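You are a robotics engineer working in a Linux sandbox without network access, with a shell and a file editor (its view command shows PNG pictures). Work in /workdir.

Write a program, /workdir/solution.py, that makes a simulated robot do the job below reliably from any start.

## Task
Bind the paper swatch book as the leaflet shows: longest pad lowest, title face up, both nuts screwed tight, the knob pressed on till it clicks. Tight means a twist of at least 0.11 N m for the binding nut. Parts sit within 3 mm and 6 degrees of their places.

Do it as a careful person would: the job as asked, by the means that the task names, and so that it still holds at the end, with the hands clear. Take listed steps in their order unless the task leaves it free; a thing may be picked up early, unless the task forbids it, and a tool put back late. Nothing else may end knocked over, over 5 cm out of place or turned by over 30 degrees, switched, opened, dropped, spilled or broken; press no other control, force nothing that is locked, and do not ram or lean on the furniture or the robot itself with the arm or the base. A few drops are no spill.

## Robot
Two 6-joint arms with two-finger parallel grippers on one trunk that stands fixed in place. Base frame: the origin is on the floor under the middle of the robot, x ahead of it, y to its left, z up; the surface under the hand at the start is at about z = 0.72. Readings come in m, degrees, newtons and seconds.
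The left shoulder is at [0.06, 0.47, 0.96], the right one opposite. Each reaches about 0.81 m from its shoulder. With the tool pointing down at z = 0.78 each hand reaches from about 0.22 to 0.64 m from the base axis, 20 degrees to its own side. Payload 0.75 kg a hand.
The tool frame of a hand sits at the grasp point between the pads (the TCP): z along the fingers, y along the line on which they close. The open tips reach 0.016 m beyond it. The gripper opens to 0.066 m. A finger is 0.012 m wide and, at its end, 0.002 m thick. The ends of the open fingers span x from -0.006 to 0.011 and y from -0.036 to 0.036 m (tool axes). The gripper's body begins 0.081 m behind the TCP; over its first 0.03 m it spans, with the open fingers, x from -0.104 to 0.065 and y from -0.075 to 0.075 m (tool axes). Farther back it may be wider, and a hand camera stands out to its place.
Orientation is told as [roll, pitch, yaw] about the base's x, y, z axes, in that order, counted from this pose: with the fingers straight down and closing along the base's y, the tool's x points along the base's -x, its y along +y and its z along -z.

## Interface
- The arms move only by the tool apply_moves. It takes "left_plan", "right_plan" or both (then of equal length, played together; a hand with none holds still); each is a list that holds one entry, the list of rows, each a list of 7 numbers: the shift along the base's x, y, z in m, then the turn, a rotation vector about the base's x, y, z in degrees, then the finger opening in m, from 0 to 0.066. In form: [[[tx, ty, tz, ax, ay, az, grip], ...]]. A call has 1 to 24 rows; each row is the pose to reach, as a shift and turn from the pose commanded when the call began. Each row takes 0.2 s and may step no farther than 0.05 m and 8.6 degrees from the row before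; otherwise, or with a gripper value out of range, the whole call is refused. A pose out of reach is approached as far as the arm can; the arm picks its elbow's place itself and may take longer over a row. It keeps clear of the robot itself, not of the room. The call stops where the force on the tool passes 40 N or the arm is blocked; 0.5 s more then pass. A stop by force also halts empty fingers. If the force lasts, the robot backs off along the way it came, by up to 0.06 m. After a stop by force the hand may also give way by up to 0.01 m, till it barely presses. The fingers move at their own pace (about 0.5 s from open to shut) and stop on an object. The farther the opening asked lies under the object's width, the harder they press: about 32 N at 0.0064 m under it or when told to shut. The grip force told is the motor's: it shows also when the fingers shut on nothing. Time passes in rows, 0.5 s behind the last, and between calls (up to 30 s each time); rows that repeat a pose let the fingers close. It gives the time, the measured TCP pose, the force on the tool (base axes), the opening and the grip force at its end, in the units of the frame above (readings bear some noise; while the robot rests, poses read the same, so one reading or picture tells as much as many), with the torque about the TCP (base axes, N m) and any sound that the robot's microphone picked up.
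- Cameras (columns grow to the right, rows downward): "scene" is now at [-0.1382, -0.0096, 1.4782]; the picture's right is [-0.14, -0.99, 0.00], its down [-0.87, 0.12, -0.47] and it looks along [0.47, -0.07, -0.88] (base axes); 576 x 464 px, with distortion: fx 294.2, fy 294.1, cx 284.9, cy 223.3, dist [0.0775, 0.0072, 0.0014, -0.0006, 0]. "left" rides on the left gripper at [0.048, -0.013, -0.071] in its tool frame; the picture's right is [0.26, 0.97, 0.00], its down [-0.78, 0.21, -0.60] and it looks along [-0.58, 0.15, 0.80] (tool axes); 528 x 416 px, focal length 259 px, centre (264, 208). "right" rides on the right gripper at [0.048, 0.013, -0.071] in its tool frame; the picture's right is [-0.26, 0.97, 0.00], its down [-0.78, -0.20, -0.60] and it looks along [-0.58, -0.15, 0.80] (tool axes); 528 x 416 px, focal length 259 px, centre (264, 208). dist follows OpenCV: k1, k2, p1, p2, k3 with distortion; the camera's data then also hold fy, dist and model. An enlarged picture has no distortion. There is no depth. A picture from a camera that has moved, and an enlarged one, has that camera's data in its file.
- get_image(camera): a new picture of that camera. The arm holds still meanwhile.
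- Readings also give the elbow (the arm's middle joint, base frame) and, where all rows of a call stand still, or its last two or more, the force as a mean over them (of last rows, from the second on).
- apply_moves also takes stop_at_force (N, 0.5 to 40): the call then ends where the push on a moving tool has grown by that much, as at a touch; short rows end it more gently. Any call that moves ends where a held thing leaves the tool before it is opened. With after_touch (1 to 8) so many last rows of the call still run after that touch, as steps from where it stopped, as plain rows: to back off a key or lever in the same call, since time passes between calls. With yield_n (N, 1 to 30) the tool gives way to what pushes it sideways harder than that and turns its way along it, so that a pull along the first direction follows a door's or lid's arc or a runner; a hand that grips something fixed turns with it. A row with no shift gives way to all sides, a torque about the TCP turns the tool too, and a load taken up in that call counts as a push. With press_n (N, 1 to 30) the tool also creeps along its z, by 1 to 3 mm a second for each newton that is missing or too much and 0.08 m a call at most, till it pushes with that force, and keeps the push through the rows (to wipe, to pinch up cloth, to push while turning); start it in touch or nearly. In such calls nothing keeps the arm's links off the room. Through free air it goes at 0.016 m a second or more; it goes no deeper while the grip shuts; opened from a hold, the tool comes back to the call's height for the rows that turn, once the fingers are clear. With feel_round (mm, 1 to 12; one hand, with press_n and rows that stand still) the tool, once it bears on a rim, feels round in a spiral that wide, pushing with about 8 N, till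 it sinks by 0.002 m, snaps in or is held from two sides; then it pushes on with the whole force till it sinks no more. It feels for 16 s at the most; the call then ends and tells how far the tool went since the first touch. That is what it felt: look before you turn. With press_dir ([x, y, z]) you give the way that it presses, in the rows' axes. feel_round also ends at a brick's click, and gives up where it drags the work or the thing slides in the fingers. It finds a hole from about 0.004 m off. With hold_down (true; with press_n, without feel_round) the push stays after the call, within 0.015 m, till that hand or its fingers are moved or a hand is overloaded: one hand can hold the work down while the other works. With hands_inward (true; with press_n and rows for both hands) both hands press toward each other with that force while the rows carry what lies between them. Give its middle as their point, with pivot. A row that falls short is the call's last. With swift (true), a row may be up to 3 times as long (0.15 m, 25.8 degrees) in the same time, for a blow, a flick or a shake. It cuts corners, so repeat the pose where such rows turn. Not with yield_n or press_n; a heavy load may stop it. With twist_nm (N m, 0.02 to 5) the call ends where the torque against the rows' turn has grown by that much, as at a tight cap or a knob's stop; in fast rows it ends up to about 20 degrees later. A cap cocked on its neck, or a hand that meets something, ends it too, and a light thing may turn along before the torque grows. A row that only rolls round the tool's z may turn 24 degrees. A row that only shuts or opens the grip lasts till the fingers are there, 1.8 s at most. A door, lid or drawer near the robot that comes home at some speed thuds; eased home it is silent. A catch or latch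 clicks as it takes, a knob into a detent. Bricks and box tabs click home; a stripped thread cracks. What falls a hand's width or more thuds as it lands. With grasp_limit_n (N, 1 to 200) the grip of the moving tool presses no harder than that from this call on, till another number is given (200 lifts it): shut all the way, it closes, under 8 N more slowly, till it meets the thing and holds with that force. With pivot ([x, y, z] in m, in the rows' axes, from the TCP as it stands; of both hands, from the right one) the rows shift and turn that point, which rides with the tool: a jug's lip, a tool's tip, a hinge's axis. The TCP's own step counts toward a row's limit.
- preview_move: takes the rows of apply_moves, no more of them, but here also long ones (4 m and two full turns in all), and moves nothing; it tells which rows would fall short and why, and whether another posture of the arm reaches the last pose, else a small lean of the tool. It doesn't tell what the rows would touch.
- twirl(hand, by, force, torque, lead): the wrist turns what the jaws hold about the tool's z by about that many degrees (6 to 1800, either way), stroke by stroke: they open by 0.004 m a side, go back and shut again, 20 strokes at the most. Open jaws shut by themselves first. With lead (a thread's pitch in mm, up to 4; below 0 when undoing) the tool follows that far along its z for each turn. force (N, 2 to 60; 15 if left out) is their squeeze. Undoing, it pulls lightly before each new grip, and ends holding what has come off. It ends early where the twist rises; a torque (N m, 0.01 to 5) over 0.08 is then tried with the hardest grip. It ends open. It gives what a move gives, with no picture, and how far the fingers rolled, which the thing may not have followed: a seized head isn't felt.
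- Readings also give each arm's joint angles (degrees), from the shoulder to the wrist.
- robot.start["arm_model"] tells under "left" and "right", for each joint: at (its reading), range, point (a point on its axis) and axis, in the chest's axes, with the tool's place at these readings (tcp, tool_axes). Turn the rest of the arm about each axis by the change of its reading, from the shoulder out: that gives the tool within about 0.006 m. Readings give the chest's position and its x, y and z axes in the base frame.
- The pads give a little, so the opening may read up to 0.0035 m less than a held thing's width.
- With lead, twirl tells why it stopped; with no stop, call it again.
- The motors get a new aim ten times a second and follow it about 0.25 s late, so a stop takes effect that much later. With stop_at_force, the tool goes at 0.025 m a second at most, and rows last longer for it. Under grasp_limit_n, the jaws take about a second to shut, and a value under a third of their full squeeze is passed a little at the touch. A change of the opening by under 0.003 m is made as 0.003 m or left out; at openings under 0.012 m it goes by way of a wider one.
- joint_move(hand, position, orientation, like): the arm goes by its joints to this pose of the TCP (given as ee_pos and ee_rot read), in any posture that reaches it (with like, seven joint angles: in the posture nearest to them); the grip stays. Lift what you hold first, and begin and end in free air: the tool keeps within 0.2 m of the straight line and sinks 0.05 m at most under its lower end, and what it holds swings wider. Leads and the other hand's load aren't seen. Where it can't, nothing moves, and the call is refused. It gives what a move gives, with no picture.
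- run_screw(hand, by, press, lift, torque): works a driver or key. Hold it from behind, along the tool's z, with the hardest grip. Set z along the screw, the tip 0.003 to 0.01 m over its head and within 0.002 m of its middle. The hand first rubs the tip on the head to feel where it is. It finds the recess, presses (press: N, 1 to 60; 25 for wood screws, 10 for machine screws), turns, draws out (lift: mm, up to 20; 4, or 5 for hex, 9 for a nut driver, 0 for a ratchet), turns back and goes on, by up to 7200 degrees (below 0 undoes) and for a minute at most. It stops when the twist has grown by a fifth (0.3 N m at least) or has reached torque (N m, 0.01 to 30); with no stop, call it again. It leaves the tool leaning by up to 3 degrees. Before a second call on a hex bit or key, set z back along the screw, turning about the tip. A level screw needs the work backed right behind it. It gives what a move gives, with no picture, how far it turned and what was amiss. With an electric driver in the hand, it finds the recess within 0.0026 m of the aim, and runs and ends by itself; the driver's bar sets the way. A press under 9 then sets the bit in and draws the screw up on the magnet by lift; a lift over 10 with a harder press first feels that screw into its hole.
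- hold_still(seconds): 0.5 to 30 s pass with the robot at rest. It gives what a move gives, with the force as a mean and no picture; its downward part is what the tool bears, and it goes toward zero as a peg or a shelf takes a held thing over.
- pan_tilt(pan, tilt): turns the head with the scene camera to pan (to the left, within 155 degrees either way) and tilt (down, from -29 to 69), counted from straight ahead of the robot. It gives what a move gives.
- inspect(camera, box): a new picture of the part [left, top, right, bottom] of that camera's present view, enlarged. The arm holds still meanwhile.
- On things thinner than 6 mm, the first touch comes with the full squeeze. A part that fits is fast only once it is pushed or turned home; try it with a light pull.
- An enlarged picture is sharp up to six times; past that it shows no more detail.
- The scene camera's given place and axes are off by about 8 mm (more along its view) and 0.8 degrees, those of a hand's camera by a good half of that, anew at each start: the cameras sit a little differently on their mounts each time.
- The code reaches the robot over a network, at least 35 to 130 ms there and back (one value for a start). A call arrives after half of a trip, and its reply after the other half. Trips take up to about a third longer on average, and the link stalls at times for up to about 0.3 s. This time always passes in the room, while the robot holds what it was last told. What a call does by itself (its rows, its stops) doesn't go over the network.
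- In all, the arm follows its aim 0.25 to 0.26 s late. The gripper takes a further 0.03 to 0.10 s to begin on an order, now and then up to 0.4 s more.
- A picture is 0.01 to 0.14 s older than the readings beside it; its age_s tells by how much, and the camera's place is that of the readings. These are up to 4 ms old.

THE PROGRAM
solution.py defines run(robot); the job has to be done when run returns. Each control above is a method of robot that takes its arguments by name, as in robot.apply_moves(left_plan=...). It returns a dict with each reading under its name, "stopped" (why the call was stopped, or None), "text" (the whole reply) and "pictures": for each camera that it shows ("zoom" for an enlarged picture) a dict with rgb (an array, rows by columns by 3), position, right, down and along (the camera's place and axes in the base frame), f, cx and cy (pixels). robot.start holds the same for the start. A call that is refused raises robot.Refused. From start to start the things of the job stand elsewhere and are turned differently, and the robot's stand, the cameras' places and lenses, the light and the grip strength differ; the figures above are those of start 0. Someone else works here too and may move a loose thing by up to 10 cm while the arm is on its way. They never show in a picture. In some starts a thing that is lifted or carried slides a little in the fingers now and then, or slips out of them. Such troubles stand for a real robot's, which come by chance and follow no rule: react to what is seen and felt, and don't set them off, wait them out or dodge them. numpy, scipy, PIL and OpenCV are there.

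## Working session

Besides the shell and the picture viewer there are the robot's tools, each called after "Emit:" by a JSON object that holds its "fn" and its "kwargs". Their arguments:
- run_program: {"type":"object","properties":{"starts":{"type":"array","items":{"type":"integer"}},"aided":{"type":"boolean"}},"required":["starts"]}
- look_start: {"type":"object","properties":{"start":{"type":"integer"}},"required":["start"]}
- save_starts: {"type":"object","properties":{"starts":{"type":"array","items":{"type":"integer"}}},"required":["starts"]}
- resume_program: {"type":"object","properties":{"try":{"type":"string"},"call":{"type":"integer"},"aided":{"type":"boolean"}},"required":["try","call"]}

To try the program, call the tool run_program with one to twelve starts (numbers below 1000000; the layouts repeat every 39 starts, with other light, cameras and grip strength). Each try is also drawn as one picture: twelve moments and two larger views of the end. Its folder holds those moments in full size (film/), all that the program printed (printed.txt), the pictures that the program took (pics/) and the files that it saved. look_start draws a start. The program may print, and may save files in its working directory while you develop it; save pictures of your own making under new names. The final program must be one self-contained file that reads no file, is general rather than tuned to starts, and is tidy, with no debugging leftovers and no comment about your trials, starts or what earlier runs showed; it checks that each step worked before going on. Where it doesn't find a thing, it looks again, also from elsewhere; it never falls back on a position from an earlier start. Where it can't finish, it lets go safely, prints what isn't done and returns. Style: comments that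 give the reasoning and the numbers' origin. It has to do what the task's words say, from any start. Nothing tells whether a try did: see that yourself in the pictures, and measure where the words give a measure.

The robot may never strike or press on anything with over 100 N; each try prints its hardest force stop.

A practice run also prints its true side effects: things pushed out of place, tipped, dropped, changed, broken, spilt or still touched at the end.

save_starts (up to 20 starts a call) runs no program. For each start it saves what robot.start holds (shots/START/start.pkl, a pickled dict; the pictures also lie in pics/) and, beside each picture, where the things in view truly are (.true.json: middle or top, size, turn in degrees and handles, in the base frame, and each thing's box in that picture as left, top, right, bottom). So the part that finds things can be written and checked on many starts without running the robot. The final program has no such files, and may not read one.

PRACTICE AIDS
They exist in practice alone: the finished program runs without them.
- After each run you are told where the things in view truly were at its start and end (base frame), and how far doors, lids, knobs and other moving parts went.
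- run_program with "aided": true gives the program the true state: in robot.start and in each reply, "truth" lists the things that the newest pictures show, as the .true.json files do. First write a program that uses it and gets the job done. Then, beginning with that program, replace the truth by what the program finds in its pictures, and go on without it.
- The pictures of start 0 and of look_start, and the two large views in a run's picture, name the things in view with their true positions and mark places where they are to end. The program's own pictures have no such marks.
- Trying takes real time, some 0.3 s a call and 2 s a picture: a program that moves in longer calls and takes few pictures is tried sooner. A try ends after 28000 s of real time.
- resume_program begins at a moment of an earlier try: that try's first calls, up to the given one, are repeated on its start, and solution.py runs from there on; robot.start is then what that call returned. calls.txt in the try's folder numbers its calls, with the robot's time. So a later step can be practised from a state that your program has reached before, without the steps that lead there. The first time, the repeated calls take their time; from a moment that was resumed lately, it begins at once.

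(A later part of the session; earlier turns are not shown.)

Emit:
{"fn": "run_program", "kwargs": {"starts": [40,47,61,70,75,42,45,48,52,56,59,65]}}

```text
start 40: the program ran to its end; ended at 1619 s after 882 calls; force stops 0; side effects: none; picture: runs/055_start40/film.png
truly, at the start (base frame, m): swatch pad middle [0.341, 0.147, 0.741], turned -90.0 degrees; swatch pad middle [0.337, -0.209, 0.741], turned -90.0 degrees; swatch pad middle [0.333, -0.385, 0.741], turned -90.0 degrees; swatch pad middle [0.329, 0.235, 0.741], turned -90.0 degrees; swatch pad middle [0.325, 0.059, 0.741], turned -90.0 degrees; swatch pad middle [0.321, -0.297, 0.741], turned -90.0 degrees; swatch pad middle [0.503, 0.235, 0.741], turned -90.0 degrees; swatch pad middle [0.507, 0.059, 0.741], turned -90.0 degrees; swatch pad middle [0.511, -0.297, 0.741], turned -90.0 degrees; front cover middle [0.516, -0.209, 0.74], turned -90.0 degrees; spine strip middle [0.52, 0.147, 0.74], turned -90.0 degrees; binding nut middle [0.58, 0.118, 0.726], turned 155.0 degrees; binding nut middle [0.497, -0.08, 0.735], turned -179.0 degrees; pull knob middle [0.579, -0.269, 0.728], turned -6.0 degrees; posted back cover middle [0.39, -0.075, 0.758], turned -90.0 degrees; swatch kit board middle [0.41, -0.075, 0.729], turned -90.0 degrees
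truly, at the end (base frame, m): swatch pad middle [0.405, -0.075, 0.737], turned -90.0 degrees; swatch pad middle [0.409, -0.075, 0.741], turned -90.0 degrees; swatch pad middle [0.413, -0.076, 0.745], turned -90.0 degrees; swatch pad middle [0.417, -0.076, 0.749], turned -90.0 degrees; swatch pad middle [0.421, -0.076, 0.753], turned -90.0 degrees; swatch pad middle [0.425, -0.075, 0.757], turned -91.0 degrees; swatch pad middle [0.429, -0.074, 0.761], turned -92.0 degrees; front cover middle [0.442, -0.074, 0.772], turned -91.0 degrees; spine strip middle [0.464, -0.075, 0.775], turned -91.0 degrees; binding nut middle [0.464, -0.06, 0.783], turned 106.0 degrees; pull knob middle [0.317, -0.075, 0.744], turned -171.0 degrees; posted back cover middle [0.39, -0.075, 0.758], turned -90.0 degrees; swatch kit board middle [0.41, -0.075, 0.729], turned -90.0 degrees
truly, parts that move: embossing roller carrier plate slides from 0 (shut) to 250 (open) mm: 0 at the start, 0 to 0 on the way, 0 at the end
the 118 mm pad does not seem to lie flat in its place; trying again
the 102 mm pad does not seem to lie flat in its place; trying again
The first nut is down. Twist: 0.18 N m by the motors, 0.19 N m by the grip.
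The second nut is down. Twist: 0.20 N m by the motors, 0.19 N m by the grip.
The swatch book is bound.

start 47: the program ran to its end; ended at 1752 s after 964 calls; force stops 0; side effects: none; picture: runs/055_start47/film.png
truly, at the start (base frame, m): swatch pad middle [0.341, 0.147, 0.741], turned -90.0 degrees; swatch pad middle [0.337, -0.209, 0.741], turned -90.0 degrees; swatch pad middle [0.333, -0.385, 0.741], turned -90.0 degrees; swatch pad middle [0.329, 0.235, 0.741], turned -90.0 degrees; swatch pad middle [0.325, 0.059, 0.741], turned -90.0 degrees; swatch pad middle [0.321, -0.297, 0.741], turned -90.0 degrees; swatch pad middle [0.503, 0.235, 0.741], turned -90.0 degrees; swatch pad middle [0.507, 0.059, 0.741], turned -90.0 degrees; swatch pad middle [0.511, -0.297, 0.741], turned -90.0 degrees; front cover middle [0.516, -0.209, 0.74], turned -90.0 degrees; spine strip middle [0.52, 0.147, 0.74], turned -90.0 degrees; binding nut middle [0.585, 0.109, 0.726], turned -94.0 degrees; binding nut middle [0.415, -0.143, 0.735], turned -150.0 degrees; pull knob middle [0.575, -0.057, 0.728], turned -138.0 degrees; posted back cover middle [0.39, -0.075, 0.758], turned -90.0 degrees; swatch kit board middle [0.41, -0.075, 0.729], turned -90.0 degrees
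truly, at the end (base frame, m): swatch pad middle [0.405, -0.075, 0.737], turned -90.0 degrees; swatch pad middle [0.409, -0.074, 0.741], turned -91.0 degrees; swatch pad middle [0.413, -0.074, 0.745], turned -91.0 degrees; swatch pad middle [0.417, -0.074, 0.749], turned -91.0 degrees; swatch pad middle [0.421, -0.074, 0.753], turned -91.0 degrees; swatch pad middle [0.425, -0.074, 0.757], turned -91.0 degrees; swatch pad middle [0.429, -0.074, 0.761], turned -91.0 degrees; swatch pad middle [0.433, -0.074, 0.765], turned -91.0 degrees; swatch pad middle [0.437, -0.074, 0.769], turned -92.0 degrees; front cover middle [0.442, -0.074, 0.772], turned -92.0 degrees; spine strip middle [0.464, -0.075, 0.775], turned -92.0 degrees; binding nut middle [0.464, -0.06, 0.783], turned -134.0 degrees; binding nut middle [0.464, -0.09, 0.783], turned -100.0 degrees; pull knob middle [0.317, -0.074, 0.744], turned 107.0 degrees; posted back cover middle [0.39, -0.075, 0.758], turned -90.0 degrees; swatch kit board middle [0.41, -0.075, 0.729], turned -90.0 degrees
truly, parts that move: embossing roller carrier plate slides from 0 (shut) to 250 (open) mm: 0 at the start, 0 to 0 on the way, 0 at the end
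the 110 mm pad is not where it was seen; trying again
The first nut is down. Twist: 0.16 N m by the motors, 0.19 N m by the grip.
The second nut is down. Twist: 0.12 N m by the motors, 0.19 N m by the grip.
The swatch book is bound.

start 61: the program ran to its end; ended at 1533 s after 892 calls; force stops 0; side effects: none; picture: runs/055_start61/film.png
truly, at the start (base frame, m): swatch pad middle [0.391, 0.097, 0.741], turned -90.0 degrees; swatch pad middle [0.387, -0.259, 0.741], turned -90.0 degrees; swatch pad middle [0.383, -0.435, 0.741], turned -90.0 degrees; swatch pad middle [0.379, 0.185, 0.741], turned -90.0 degrees; swatch pad middle [0.375, 0.009, 0.741], turned -90.0 degrees; swatch pad middle [0.371, -0.347, 0.741], turned -90.0 degrees; swatch pad middle [0.553, 0.185, 0.741], turned -90.0 degrees; swatch pad middle [0.557, 0.009, 0.741], turned -90.0 degrees; swatch pad middle [0.561, -0.347, 0.741], turned -90.0 degrees; front cover middle [0.566, -0.259, 0.74], turned -90.0 degrees; spine strip middle [0.57, 0.097, 0.74], turned -90.0 degrees; binding nut middle [0.679, -0.139, 0.726], turned -37.0 degrees; binding nut middle [0.539, -0.193, 0.735], turned 44.0 degrees; pull knob middle [0.49, -0.485, 0.737], turned -112.0 degrees; posted back cover middle [0.44, -0.125, 0.758], turned -90.0 degrees; swatch kit board middle [0.46, -0.125, 0.729], turned -90.0 degrees
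truly, at the end (base frame, m): swatch pad middle [0.456, -0.125, 0.737], turned -91.0 degrees; swatch pad middle [0.46, -0.124, 0.741], turned -91.0 degrees; swatch pad middle [0.464, -0.125, 0.745], turned -91.0 degrees; swatch pad middle [0.468, -0.124, 0.749], turned -90.0 degrees; swatch pad middle [0.472, -0.124, 0.753], turned -91.0 degrees; swatch pad middle [0.476, -0.124, 0.757], turned -91.0 degrees; swatch pad middle [0.48, -0.125, 0.761], turned -90.0 degrees; swatch pad middle [0.484, -0.124, 0.765], turned -91.0 degrees; swatch pad middle [0.488, -0.125, 0.769], turned -91.0 degrees; front cover middle [0.492, -0.124, 0.772], turned -91.0 degrees; spine strip middle [0.514, -0.125, 0.775], turned -91.0 degrees; binding nut middle [0.515, -0.11, 0.783], turned -91.0 degrees; binding nut middle [0.515, -0.14, 0.783], turned 2.0 degrees; pull knob middle [0.368, -0.124, 0.744], turned -113.0 degrees; posted back cover middle [0.441, -0.125, 0.758], turned -90.0 degrees; swatch kit board middle [0.461, -0.125, 0.729], turned -90.0 degrees
truly, parts that move: embossing roller carrier plate slides from 0 (shut) to 250 (open) mm: 0 at the start, 0 to 0 on the way, 0 at the end
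The first nut is down. Twist: 0.17 N m by the motors, 0.19 N m by the grip.
The second nut is down. Twist: 0.21 N m by the motors, 0.19 N m by the grip.
The swatch book is bound.

start 70: the program ran to its end; ended at 1758 s after 949 calls; force stops 0; side effects: none; picture: runs/055_start70/film.png
truly, at the start (base frame, m): swatch pad middle [0.391, 0.147, 0.741], turned -90.0 degrees; swatch pad middle [0.387, -0.209, 0.741], turned -90.0 degrees; swatch pad middle [0.383, -0.385, 0.741], turned -90.0 degrees; swatch pad middle [0.379, 0.235, 0.741], turned -90.0 degrees; swatch pad middle [0.375, 0.059, 0.741], turned -90.0 degrees; swatch pad middle [0.371, -0.297, 0.741], turned -90.0 degrees; swatch pad middle [0.553, 0.235, 0.741], turned -90.0 degrees; swatch pad middle [0.557, 0.059, 0.741], turned -90.0 degrees; swatch pad middle [0.561, -0.297, 0.741], turned -90.0 degrees; front cover middle [0.566, -0.209, 0.74], turned -90.0 degrees; spine strip middle [0.57, 0.147, 0.74], turned -90.0 degrees; binding nut middle [0.629, -0.047, 0.726], turned -144.0 degrees; binding nut middle [0.477, -0.291, 0.735], turned 89.0 degrees; pull knob middle [0.56, -0.364, 0.737], turned -131.0 degrees; posted back cover middle [0.44, -0.075, 0.758], turned -90.0 degrees; swatch kit board middle [0.46, -0.075, 0.729], turned -90.0 degrees
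truly, at the end (base frame, m): swatch pad middle [0.455, -0.076, 0.737], turned -90.0 degrees; swatch pad middle [0.459, -0.074, 0.741], turned -91.0 degrees; swatch pad middle [0.463, -0.075, 0.745], turned -91.0 degrees; swatch pad middle [0.467, -0.075, 0.749], turned -91.0 degrees; swatch pad middle [0.471, -0.076, 0.753], turned -90.0 degrees; swatch pad middle [0.475, -0.076, 0.757], turned -90.0 degrees; swatch pad middle [0.479, -0.075, 0.761], turned -90.0 degrees; swatch pad middle [0.483, -0.075, 0.765], turned -91.0 degrees; swatch pad middle [0.487, -0.075, 0.769], turned -91.0 degrees; front cover middle [0.492, -0.074, 0.772], turned -91.0 degrees; spine strip middle [0.514, -0.076, 0.775], turned 89.0 degrees; pull knob middle [0.367, -0.074, 0.744], turned -94.0 degrees; posted back cover middle [0.44, -0.075, 0.758], turned -90.0 degrees
truly, parts that move: embossing roller carrier plate slides from 0 (shut) to 250 (open) mm: 0 at the start, 0 to 0 on the way, 0 at the end
the 142 mm pad is no longer between the fingers; trying again
the spine strip is not where it was seen; trying again
something keeps the right hand from coming down; trying again
the first nut is no longer between the fingers; trying again
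The first nut is down. Twist: 0.17 N m by the motors, 0.15 N m by the grip.
The second nut is down. Twist: 0.15 N m by the motors, 0.16 N m by the grip.
The swatch book is bound.

start 75: the program ran to its end; ended at 1954 s after 1052 calls; force stops 0; side effects: none; picture: runs/055_start75/film.png
truly, at the start (base frame, m): swatch pad middle [0.391, 0.197, 0.741], turned -90.0 degrees; swatch pad middle [0.387, -0.159, 0.741], turned -90.0 degrees; swatch pad middle [0.383, -0.335, 0.741], turned -90.0 degrees; swatch pad middle [0.379, 0.285, 0.741], turned -90.0 degrees; swatch pad middle [0.375, 0.109, 0.741], turned -90.0 degrees; swatch pad middle [0.371, -0.247, 0.741], turned -90.0 degrees; swatch pad middle [0.553, 0.285, 0.741], turned -90.0 degrees; swatch pad middle [0.557, 0.109, 0.741], turned -90.0 degrees; swatch pad middle [0.561, -0.247, 0.741], turned -90.0 degrees; front cover middle [0.566, -0.159, 0.74], turned -90.0 degrees; spine strip middle [0.57, 0.197, 0.74], turned -90.0 degrees; binding nut middle [0.567, -0.04, 0.735], turned -128.0 degrees; posted back cover middle [0.44, -0.025, 0.758], turned -90.0 degrees; swatch kit board middle [0.46, -0.025, 0.729], turned -90.0 degrees; swatch book leaflet middle [0.812, 0.197, 0.853], turned -96.0 degrees
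truly, at the end (base frame, m): swatch pad middle [0.454, -0.025, 0.737], turned -91.0 degrees; swatch pad middle [0.458, -0.025, 0.741], turned -91.0 degrees; swatch pad middle [0.463, -0.024, 0.745], turned -91.0 degrees; swatch pad middle [0.47, -0.024, 0.753], turned -91.0 degrees; swatch pad middle [0.474, -0.024, 0.757], turned -91.0 degrees; swatch pad middle [0.479, -0.024, 0.761], turned -91.0 degrees; swatch pad middle [0.483, -0.024, 0.765], turned -91.0 degrees; front cover middle [0.491, -0.024, 0.772], turned -92.0 degrees; binding nut middle [0.514, -0.01, 0.783], turned 21.0 degrees; pull knob middle [0.366, -0.024, 0.744], turned -104.0 degrees
truly, parts that move: embossing roller carrier plate slides from 0 (shut) to 250 (open) mm: 0 at the start, 0 to 0 on the way, 0 at the end
The first nut is down. Twist: 0.09 N m by the motors, 0.19 N m by the grip.
The second nut is down. Twist: 0.05 N m by the motors, 0.19 N m by the grip.
The swatch book is bound.

start 42: the program ran to its end; ended at 1462 s after 893 calls; force stops 0; side effects: none; picture: runs/055_start42/film.png
truly, at the start (base frame, m): swatch pad middle [0.391, 0.197, 0.741], turned -90.0 degrees; swatch pad middle [0.387, -0.159, 0.741], turned -90.0 degrees; swatch pad middle [0.383, -0.335, 0.741], turned -90.0 degrees; swatch pad middle [0.379, 0.285, 0.741], turned -90.0 degrees; swatch pad middle [0.375, 0.109, 0.741], turned -90.0 degrees; swatch pad middle [0.371, -0.247, 0.741], turned -90.0 degrees; swatch pad middle [0.553, 0.285, 0.741], turned -90.0 degrees; swatch pad middle [0.557, 0.109, 0.741], turned -90.0 degrees; swatch pad middle [0.561, -0.247, 0.741], turned -90.0 degrees; front cover middle [0.566, -0.159, 0.74], turned -90.0 degrees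; spine strip middle [0.57, 0.197, 0.74], turned -90.0 degrees; binding nut middle [0.482, -0.11, 0.735], turned 52.0 degrees; binding nut middle [0.516, 0.165, 0.735], turned 178.0 degrees; posted back cover middle [0.44, -0.025, 0.758], turned -90.0 degrees; swatch kit board middle [0.46, -0.025, 0.729], turned -90.0 degrees
truly, at the end (base frame, m): swatch pad middle [0.456, -0.025, 0.737], turned -90.0 degrees; swatch pad middle [0.46, -0.025, 0.741], turned -90.0 degrees; swatch pad middle [0.464, -0.025, 0.745], turned -90.0 degrees; swatch pad middle [0.468, -0.025, 0.749], turned -90.0 degrees; swatch pad middle [0.472, -0.025, 0.753], turned -90.0 degrees; swatch pad middle [0.476, -0.025, 0.757], turned -90.0 degrees; swatch pad middle [0.48, -0.025, 0.761], turned -90.0 degrees; swatch pad middle [0.483, -0.025, 0.765], turned -90.0 degrees; swatch pad middle [0.487, -0.024, 0.769], turned -90.0 degrees; front cover middle [0.492, -0.024, 0.772], turned -90.0 degrees; binding nut middle [0.515, -0.01, 0.783], turned -148.0 degrees; pull knob middle [0.368, -0.024, 0.744], turned -119.0 degrees; folded blue t-shirt middle [0.34, -0.797, 0.751], turned -89.0 degrees
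truly, parts that move: embossing roller carrier plate slides from 0 (shut) to 250 (open) mm: 0 at the start, 0 to 0 on the way, 0 at the end
the front cover does not seem to lie flat in its place; trying again
The first nut is down. Twist: 0.12 N m by the motors, 0.19 N m by the grip.
The second nut is down. Twist: 0.13 N m by the motors, 0.19 N m by the grip.
The swatch book is bound.

start 45: the program ran to its end; ended at 1633 s after 914 calls; force stops 0; side effects: none; picture: runs/055_start45/film.png
truly, at the start (base frame, m): swatch pad middle [0.341, 0.097, 0.741], turned -90.0 degrees; swatch pad middle [0.337, -0.259, 0.741], turned -90.0 degrees; swatch pad middle [0.333, -0.435, 0.741], turned -90.0 degrees; swatch pad middle [0.329, 0.185, 0.741], turned -90.0 degrees; swatch pad middle [0.325, 0.009, 0.741], turned -90.0 degrees; swatch pad middle [0.321, -0.347, 0.741], turned -90.0 degrees; swatch pad middle [0.503, 0.185, 0.741], turned -90.0 degrees; swatch pad middle [0.507, 0.009, 0.741], turned -90.0 degrees; swatch pad middle [0.511, -0.347, 0.741], turned -90.0 degrees; front cover middle [0.516, -0.259, 0.74], turned -90.0 degrees; spine strip middle [0.52, 0.097, 0.74], turned -90.0 degrees; binding nut middle [0.587, 0.009, 0.726], turned -114.0 degrees; binding nut middle [0.58, -0.196, 0.726], turned -124.0 degrees; pull knob middle [0.426, -0.457, 0.737], turned 123.0 degrees; posted back cover middle [0.39, -0.125, 0.758], turned -90.0 degrees; swatch kit board middle [0.41, -0.125, 0.729], turned -90.0 degrees
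truly, at the end (base frame, m): swatch pad middle [0.405, -0.125, 0.737], turned -90.0 degrees; swatch pad middle [0.409, -0.126, 0.741], turned -90.0 degrees; swatch pad middle [0.413, -0.125, 0.745], turned -90.0 degrees; swatch pad middle [0.417, -0.125, 0.749], turned -90.0 degrees; swatch pad middle [0.421, -0.125, 0.753], turned -91.0 degrees; swatch pad middle [0.425, -0.125, 0.757], turned -90.0 degrees; swatch pad middle [0.429, -0.125, 0.761], turned -90.0 degrees; swatch pad middle [0.433, -0.125, 0.765], turned -90.0 degrees; swatch pad middle [0.437, -0.124, 0.769], turned -91.0 degrees; front cover middle [0.442, -0.124, 0.772], turned -92.0 degrees; spine strip middle [0.463, -0.125, 0.775], turned -91.0 degrees; binding nut middle [0.464, -0.11, 0.783], turned -148.0 degrees; binding nut middle [0.464, -0.14, 0.783], turned 172.0 degrees; pull knob middle [0.317, -0.125, 0.744], turned 123.0 degrees; posted back cover middle [0.39, -0.125, 0.758], turned -90.0 degrees; swatch kit board middle [0.41, -0.125, 0.729], turned -90.0 degrees
truly, parts that move: embossing roller carrier plate slides from 0 (shut) to 250 (open) mm: 0 at the start, 0 to 0 on the way, 0 at the end
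The first nut is down. Twist: 0.14 N m by the motors, 0.19 N m by the grip.
The second nut is down. Twist: 0.08 N m by the motors, 0.19 N m by the grip.
The swatch book is bound.

start 48: the program ran to its end; ended at 1641 s after 903 calls; force stops 0; side effects: none; picture: runs/055_start48/film.png
truly, at the start (base frame, m): swatch pad middle [0.391, 0.097, 0.741], turned -90.0 degrees; swatch pad middle [0.387, -0.259, 0.741], turned -90.0 degrees; swatch pad middle [0.383, -0.435, 0.741], turned -90.0 degrees; swatch pad middle [0.379, 0.185, 0.741], turned -90.0 degrees; swatch pad middle [0.375, 0.009, 0.741], turned -90.0 degrees; swatch pad middle [0.371, -0.347, 0.741], turned -90.0 degrees; swatch pad middle [0.553, 0.185, 0.741], turned -90.0 degrees; swatch pad middle [0.557, 0.009, 0.741], turned -90.0 degrees; swatch pad middle [0.561, -0.347, 0.741], turned -90.0 degrees; front cover middle [0.566, -0.259, 0.74], turned -90.0 degrees; spine strip middle [0.57, 0.097, 0.74], turned -90.0 degrees; binding nut middle [0.569, -0.163, 0.735], turned -81.0 degrees; binding nut middle [0.564, -0.044, 0.735], turned 111.0 degrees; pull knob middle [0.517, -0.469, 0.737], turned -144.0 degrees; posted back cover middle [0.44, -0.125, 0.758], turned -90.0 degrees; swatch kit board middle [0.46, -0.125, 0.729], turned -90.0 degrees
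truly, at the end (base frame, m): swatch pad middle [0.455, -0.126, 0.737], turned -90.0 degrees; swatch pad middle [0.459, -0.126, 0.741], turned -90.0 degrees; swatch pad middle [0.463, -0.125, 0.745], turned -90.0 degrees; swatch pad middle [0.466, -0.125, 0.749], turned -90.0 degrees; swatch pad middle [0.47, -0.125, 0.753], turned -90.0 degrees; swatch pad middle [0.474, -0.125, 0.757], turned -90.0 degrees; swatch pad middle [0.478, -0.125, 0.761], turned -90.0 degrees; swatch pad middle [0.482, -0.125, 0.765], turned -91.0 degrees; swatch pad middle [0.486, -0.125, 0.769], turned -91.0 degrees; front cover middle [0.491, -0.125, 0.772], turned -91.0 degrees; spine strip middle [0.513, -0.125, 0.775], turned -91.0 degrees; binding nut middle [0.513, -0.141, 0.783], turned -167.0 degrees; binding nut middle [0.513, -0.111, 0.783], turned 69.0 degrees; pull knob middle [0.366, -0.125, 0.744], turned -138.0 degrees; posted back cover middle [0.439, -0.126, 0.758], turned -90.0 degrees; swatch kit board middle [0.46, -0.125, 0.729], turned -90.0 degrees
truly, parts that move: embossing roller carrier plate slides from 0 (shut) to 250 (open) mm: 0 at the start, 0 to 0 on the way, 0 at the end
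The first nut is down. Twist: 0.15 N m by the motors, 0.16 N m by the grip.
The second nut is down. Twist: 0.14 N m by the motors, 0.16 N m by the grip.
The swatch book is bound.

start 52: the program ran to its end; ended at 1732 s after 932 calls; force stops 0; side effects: none; picture: runs/055_start52/film.png
truly, at the start (base frame, m): swatch pad middle [0.391, 0.147, 0.741], turned -90.0 degrees; swatch pad middle [0.387, -0.209, 0.741], turned -90.0 degrees; swatch pad middle [0.383, -0.385, 0.741], turned -90.0 degrees; swatch pad middle [0.379, 0.235, 0.741], turned -90.0 degrees; swatch pad middle [0.375, 0.059, 0.741], turned -90.0 degrees; swatch pad middle [0.371, -0.297, 0.741], turned -90.0 degrees; swatch pad middle [0.553, 0.235, 0.741], turned -90.0 degrees; swatch pad middle [0.557, 0.059, 0.741], turned -90.0 degrees; swatch pad middle [0.561, -0.297, 0.741], turned -90.0 degrees; front cover middle [0.566, -0.209, 0.74], turned -90.0 degrees; spine strip middle [0.57, 0.147, 0.74], turned -90.0 degrees; binding nut middle [0.462, -0.334, 0.735], turned -83.0 degrees; binding nut middle [0.659, -0.206, 0.726], turned 97.0 degrees; pull knob middle [0.443, -0.467, 0.728], turned -123.0 degrees; posted back cover middle [0.44, -0.075, 0.758], turned -90.0 degrees; swatch kit board middle [0.46, -0.075, 0.729], turned -90.0 degrees
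truly, at the end (base frame, m): swatch pad middle [0.454, -0.076, 0.737], turned -90.0 degrees; swatch pad middle [0.458, -0.075, 0.741], turned -91.0 degrees; swatch pad middle [0.462, -0.075, 0.745], turned -91.0 degrees; swatch pad middle [0.466, -0.075, 0.749], turned -91.0 degrees; swatch pad middle [0.47, -0.076, 0.753], turned -90.0 degrees; swatch pad middle [0.474, -0.076, 0.757], turned -90.0 degrees; swatch pad middle [0.478, -0.076, 0.761], turned -90.0 degrees; spine strip middle [0.513, -0.075, 0.775], turned 89.0 degrees; pull knob middle [0.367, -0.075, 0.744], turned -69.0 degrees; posted back cover middle [0.44, -0.075, 0.758], turned -90.0 degrees
truly, parts that move: embossing roller carrier plate slides from 0 (shut) to 250 (open) mm: 0 at the start, 0 to 0 on the way, 0 at the end
the 126 mm pad is no longer between the fingers; trying again
The first nut is down. Twist: 0.12 N m by the motors, 0.13 N m by the grip.
The second nut is down. Twist: 0.10 N m by the motors, 0.13 N m by the grip.
The swatch book is bound.

start 56: the program ran to its end; ended at 1603 s after 856 calls; force stops 0; side effects: none; picture: runs/055_start56/film.png
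truly, at the start (base frame, m): swatch pad middle [0.341, 0.147, 0.741], turned -90.0 degrees; swatch pad middle [0.337, -0.209, 0.741], turned -90.0 degrees; swatch pad middle [0.333, -0.385, 0.741], turned -90.0 degrees; swatch pad middle [0.329, 0.235, 0.741], turned -90.0 degrees; swatch pad middle [0.325, 0.059, 0.741], turned -90.0 degrees; swatch pad middle [0.321, -0.297, 0.741], turned -90.0 degrees; swatch pad middle [0.503, 0.235, 0.741], turned -90.0 degrees; swatch pad middle [0.507, 0.059, 0.741], turned -90.0 degrees; swatch pad middle [0.511, -0.297, 0.741], turned -90.0 degrees; front cover middle [0.516, -0.209, 0.74], turned -90.0 degrees; spine strip middle [0.52, 0.147, 0.74], turned -90.0 degrees; binding nut middle [0.612, -0.105, 0.726], turned 168.0 degrees; pull knob middle [0.61, -0.164, 0.728], turned 113.0 degrees; posted back cover middle [0.39, -0.075, 0.758], turned -90.0 degrees; swatch kit board middle [0.41, -0.075, 0.729], turned -90.0 degrees
truly, at the end (base frame, m): swatch pad middle [0.405, -0.075, 0.737], turned -90.0 degrees; swatch pad middle [0.409, -0.075, 0.741], turned -90.0 degrees; swatch pad middle [0.413, -0.074, 0.745], turned -91.0 degrees; swatch pad middle [0.417, -0.074, 0.749], turned -91.0 degrees; swatch pad middle [0.421, -0.076, 0.753], turned -89.0 degrees; swatch pad middle [0.425, -0.076, 0.757], turned -89.0 degrees; swatch pad middle [0.429, -0.076, 0.761], turned -90.0 degrees; swatch pad middle [0.433, -0.076, 0.765], turned -91.0 degrees; swatch pad middle [0.437, -0.076, 0.769], turned -90.0 degrees; front cover middle [0.442, -0.076, 0.772], turned -90.0 degrees; binding nut middle [0.464, -0.09, 0.783], turned -116.0 degrees; pull knob middle [0.317, -0.075, 0.744], turned 28.0 degrees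; posted back cover middle [0.39, -0.075, 0.758], turned -90.0 degrees; swatch kit board middle [0.41, -0.075, 0.729], turned -90.0 degrees
truly, parts that move: embossing roller carrier plate slides from 0 (shut) to 250 (open) mm: 0 at the start, 0 to 0 on the way, 0 at the end
The first nut is down. Twist: 0.12 N m by the motors, 0.14 N m by the grip.
The second nut is down. Twist: 0.14 N m by the motors, 0.14 N m by the grip.
The swatch book is bound.

start 59: the program ran to its end; ended at 1784 s after 1016 calls; force stops 0; side effects: none; picture: runs/055_start59/film.png
truly, at the start (base frame, m): swatch pad middle [0.391, 0.197, 0.741], turned -90.0 degrees; swatch pad middle [0.387, -0.159, 0.741], turned -90.0 degrees; swatch pad middle [0.383, -0.335, 0.741], turned -90.0 degrees; swatch pad middle [0.379, 0.285, 0.741], turned -90.0 degrees; swatch pad middle [0.375, 0.109, 0.741], turned -90.0 degrees; swatch pad middle [0.371, -0.247, 0.741], turned -90.0 degrees; swatch pad middle [0.553, 0.285, 0.741], turned -90.0 degrees; swatch pad middle [0.557, 0.109, 0.741], turned -90.0 degrees; swatch pad middle [0.561, -0.247, 0.741], turned -90.0 degrees; front cover middle [0.566, -0.159, 0.74], turned -90.0 degrees; spine strip middle [0.57, 0.197, 0.74], turned -90.0 degrees; binding nut middle [0.45, -0.079, 0.735], turned 150.0 degrees; binding nut middle [0.553, 0.039, 0.735], turned -134.0 degrees; pull knob middle [0.521, -0.076, 0.737], turned -100.0 degrees; round stamp middle [0.51, -0.72, 0.736], turned -90.0 degrees; folded blue t-shirt middle [0.34, -0.797, 0.751], turned -89.0 degrees
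truly, at the end (base frame, m): swatch pad middle [0.456, -0.023, 0.737], turned -92.0 degrees; swatch pad middle [0.46, -0.022, 0.741], turned -92.0 degrees; swatch pad middle [0.464, -0.023, 0.745], turned -92.0 degrees; swatch pad middle [0.468, -0.023, 0.749], turned -92.0 degrees; swatch pad middle [0.472, -0.023, 0.753], turned -92.0 degrees; swatch pad middle [0.476, -0.023, 0.757], turned -92.0 degrees; swatch pad middle [0.48, -0.023, 0.761], turned -92.0 degrees; swatch pad middle [0.484, -0.023, 0.765], turned -92.0 degrees; swatch pad middle [0.488, -0.023, 0.769], turned -92.0 degrees; front cover middle [0.493, -0.024, 0.772], turned -93.0 degrees; spine strip middle [0.515, -0.025, 0.775], turned -90.0 degrees; binding nut middle [0.515, -0.04, 0.783], turned 138.0 degrees; binding nut middle [0.515, -0.01, 0.783], turned -149.0 degrees; pull knob middle [0.368, -0.025, 0.744], turned 154.0 degrees
The first nut is down. Twist: 0.07 N m by the motors, 0.14 N m by the grip.
The second nut is down. Twist: 0.08 N m by the motors, 0.14 N m by the grip.
the knob is not where it was seen; trying again
The swatch book is bound.

start 65: the program ran to its end; ended at 2466 s after 1344 calls; force stops 0; side effects: none; picture: runs/055_start65/film.png
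truly, at the start (base frame, m): swatch pad middle [0.391, 0.197, 0.741], turned -90.0 degrees; swatch pad middle [0.387, -0.159, 0.741], turned -90.0 degrees; swatch pad middle [0.383, -0.335, 0.741], turned -90.0 degrees; swatch pad middle [0.379, 0.285, 0.741], turned -90.0 degrees; swatch pad middle [0.375, 0.109, 0.741], turned -90.0 degrees; swatch pad middle [0.371, -0.247, 0.741], turned -90.0 degrees; swatch pad middle [0.553, 0.285, 0.741], turned -90.0 degrees; swatch pad middle [0.557, 0.109, 0.741], turned -90.0 degrees; swatch pad middle [0.561, -0.247, 0.741], turned -90.0 degrees; front cover middle [0.566, -0.159, 0.74], turned -90.0 degrees; spine strip middle [0.57, 0.197, 0.74], turned -90.0 degrees; binding nut middle [0.645, 0.239, 0.726], turned 155.0 degrees; binding nut middle [0.597, -0.308, 0.735], turned -18.0 degrees; posted back cover middle [0.44, -0.025, 0.758], turned -90.0 degrees; swatch kit board middle [0.46, -0.025, 0.729], turned -90.0 degrees
truly, at the end (base frame, m): swatch pad middle [0.455, -0.025, 0.737], turned -90.0 degrees; swatch pad middle [0.459, -0.025, 0.741], turned -90.0 degrees; swatch pad middle [0.463, -0.025, 0.745], turned -90.0 degrees; binding nut middle [0.514, -0.01, 0.783], turned 110.0 degrees; pull knob middle [0.367, -0.025, 0.744], turned -111.0 degrees
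the right arm was stopped in row 9 (right hand): the held thing left the tool; the commanded pose is now the measured one; trying again
the right arm was stopped in row 11 (right hand): the held thing left the tool; the commanded pose is now the measured one; trying again
the right arm was stopped in row 13 (right hand): the held thing left the tool; the commanded pose is now the measured one; trying again
the right arm was stopped in row 14 (right hand): the held thing left the tool; the commanded pose is now the measured one; trying again
the right arm was stopped in row 11 (right hand): the held thing left the tool; the commanded pose is now the measured one; trying again
the right arm was stopped in row 11 (right hand): the held thing left the tool; the commanded pose is now the measured one; trying again
the right arm was stopped in row 11 (right hand): the held thing left the tool; the commanded pose is now the measured one; trying again
the right arm was stopped in row 11 (right hand): the held thing left the tool; the commanded pose is now the measured one; trying again
the right arm was stopped in row 11 (right hand): the held thing left the tool; the commanded pose is now the measured one; trying again
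the right arm was stopped in row 11 (right hand): the held thing left the tool; the commanded pose is now the measured one; trying again
the fingers miss the first nut on its post; trying again
the right arm was stopped in row 15 (right hand): the held thing left the tool; the commanded pose is now the measured one; trying again
The first nut is down. Twist: 0.14 N m by the motors, 0.18 N m by the grip.
The second nut is down. Twist: 0.15 N m by the motors, 0.18 N m by the grip.
The swatch book is bound.
```

```bash
cd /workdir; cmp solution.py dev/final1.py && echo same; ls runs/055_start65 runs/055_start65/film; grep -n -i "left the tool\|stopped" runs/055_start65/calls.txt | head -14 | cut -c1-200; sed -n '560,566p' runs/055_start65/calls.txt | cut -c1-200
```

```text
same
runs/055_start65:
calls.txt
film
film.png
pics
printed.txt
solution.py

runs/055_start65/film:
00_0s.png
01_75s.png
02_144s.png
03_230s.png
04_361s.png
05_564s.png
06_858s.png
07_1060s.png
08_1305s.png
09_1604s.png
10_2079s.png
11_2466s.png
560 890.3 s apply_moves
561 891.5 s apply_moves
562 895.3 s apply_moves
563 896.4 s apply_moves
564 900.1 s apply_moves
565 901.1 s apply_moves
566 902.2 s apply_moves
```

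View /workdir/runs/055_start65/film.png

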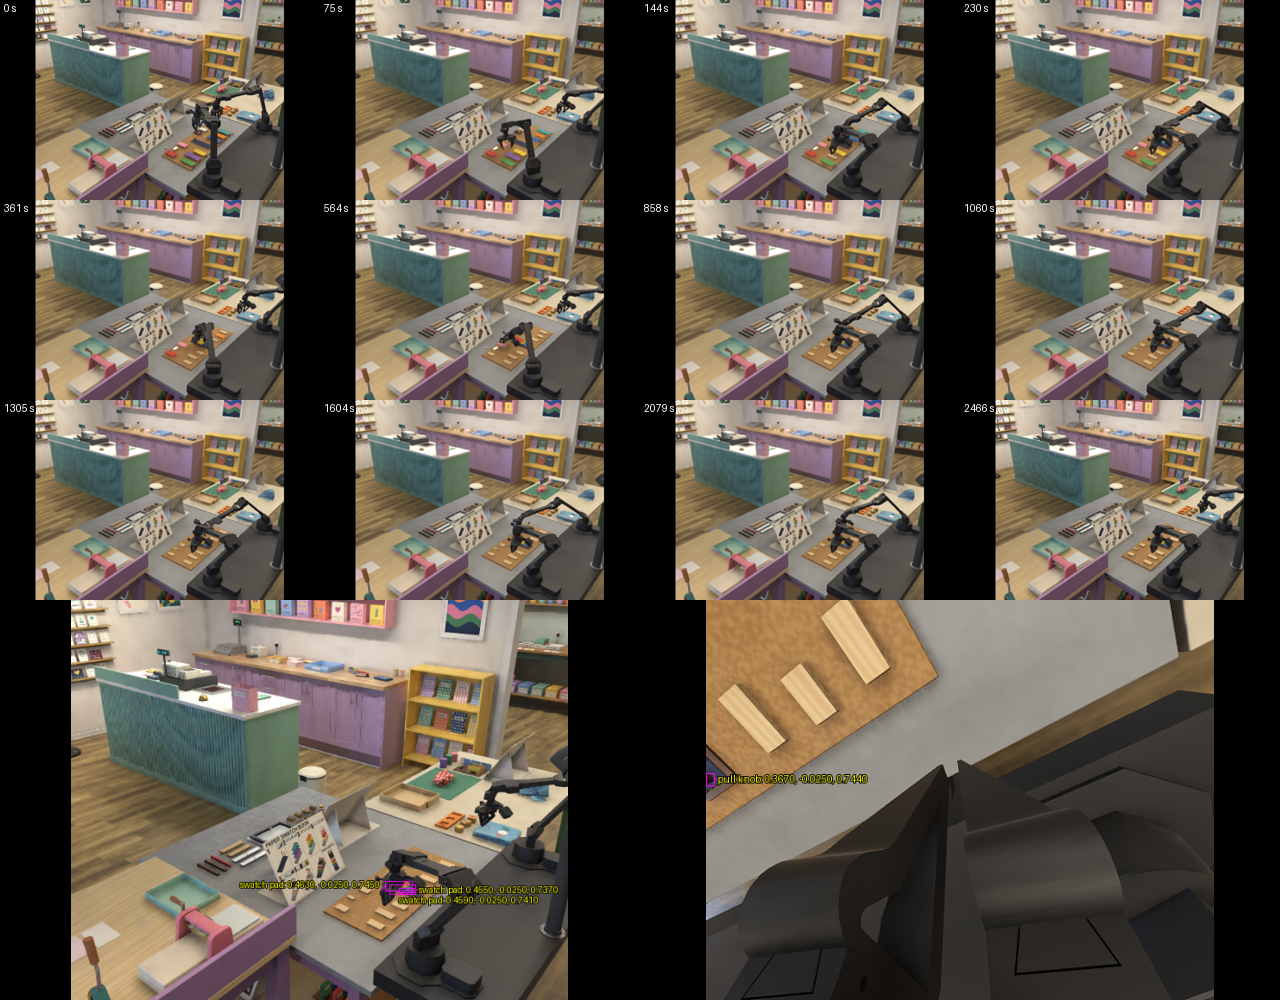

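```bash
cd /workdir; ls; wc -l solution.py src/*; cmp solution.py dev/final1.py && echo same; cat build.sh; df -h /workdir | tail -1
```

```text
__pycache__
build.sh
dev
m1.png
mont.py
pics
runs
shots
solution.py
src
src_final1
start0
truthtab.py
tt.txt
v.png
v1.png
v2.png
  1797 solution.py
   154 src/a_head.py
   247 src/b_arm.py
   352 src/c_vision.py
    87 src/d_survey.py
   264 src/e_kit.py
   217 src/f_plan.py
   501 src/g_job.py
    91 src/z_dev.py
  3710 total
same
#!/bin/sh
# ./build.sh [final | dev/file.py]
cd /workdir
if [ "$1" = final ]; then cat src/[a-y]_*.py | python3 dev/strip.py > solution.py; else cat src/[a-y]_*.py $1 src/z_dev.py > solution.py; fi
python3 -m py_compile solution.py && wc -l solution.py
/dev/vda        252G  3.3G   78G   5% /
```

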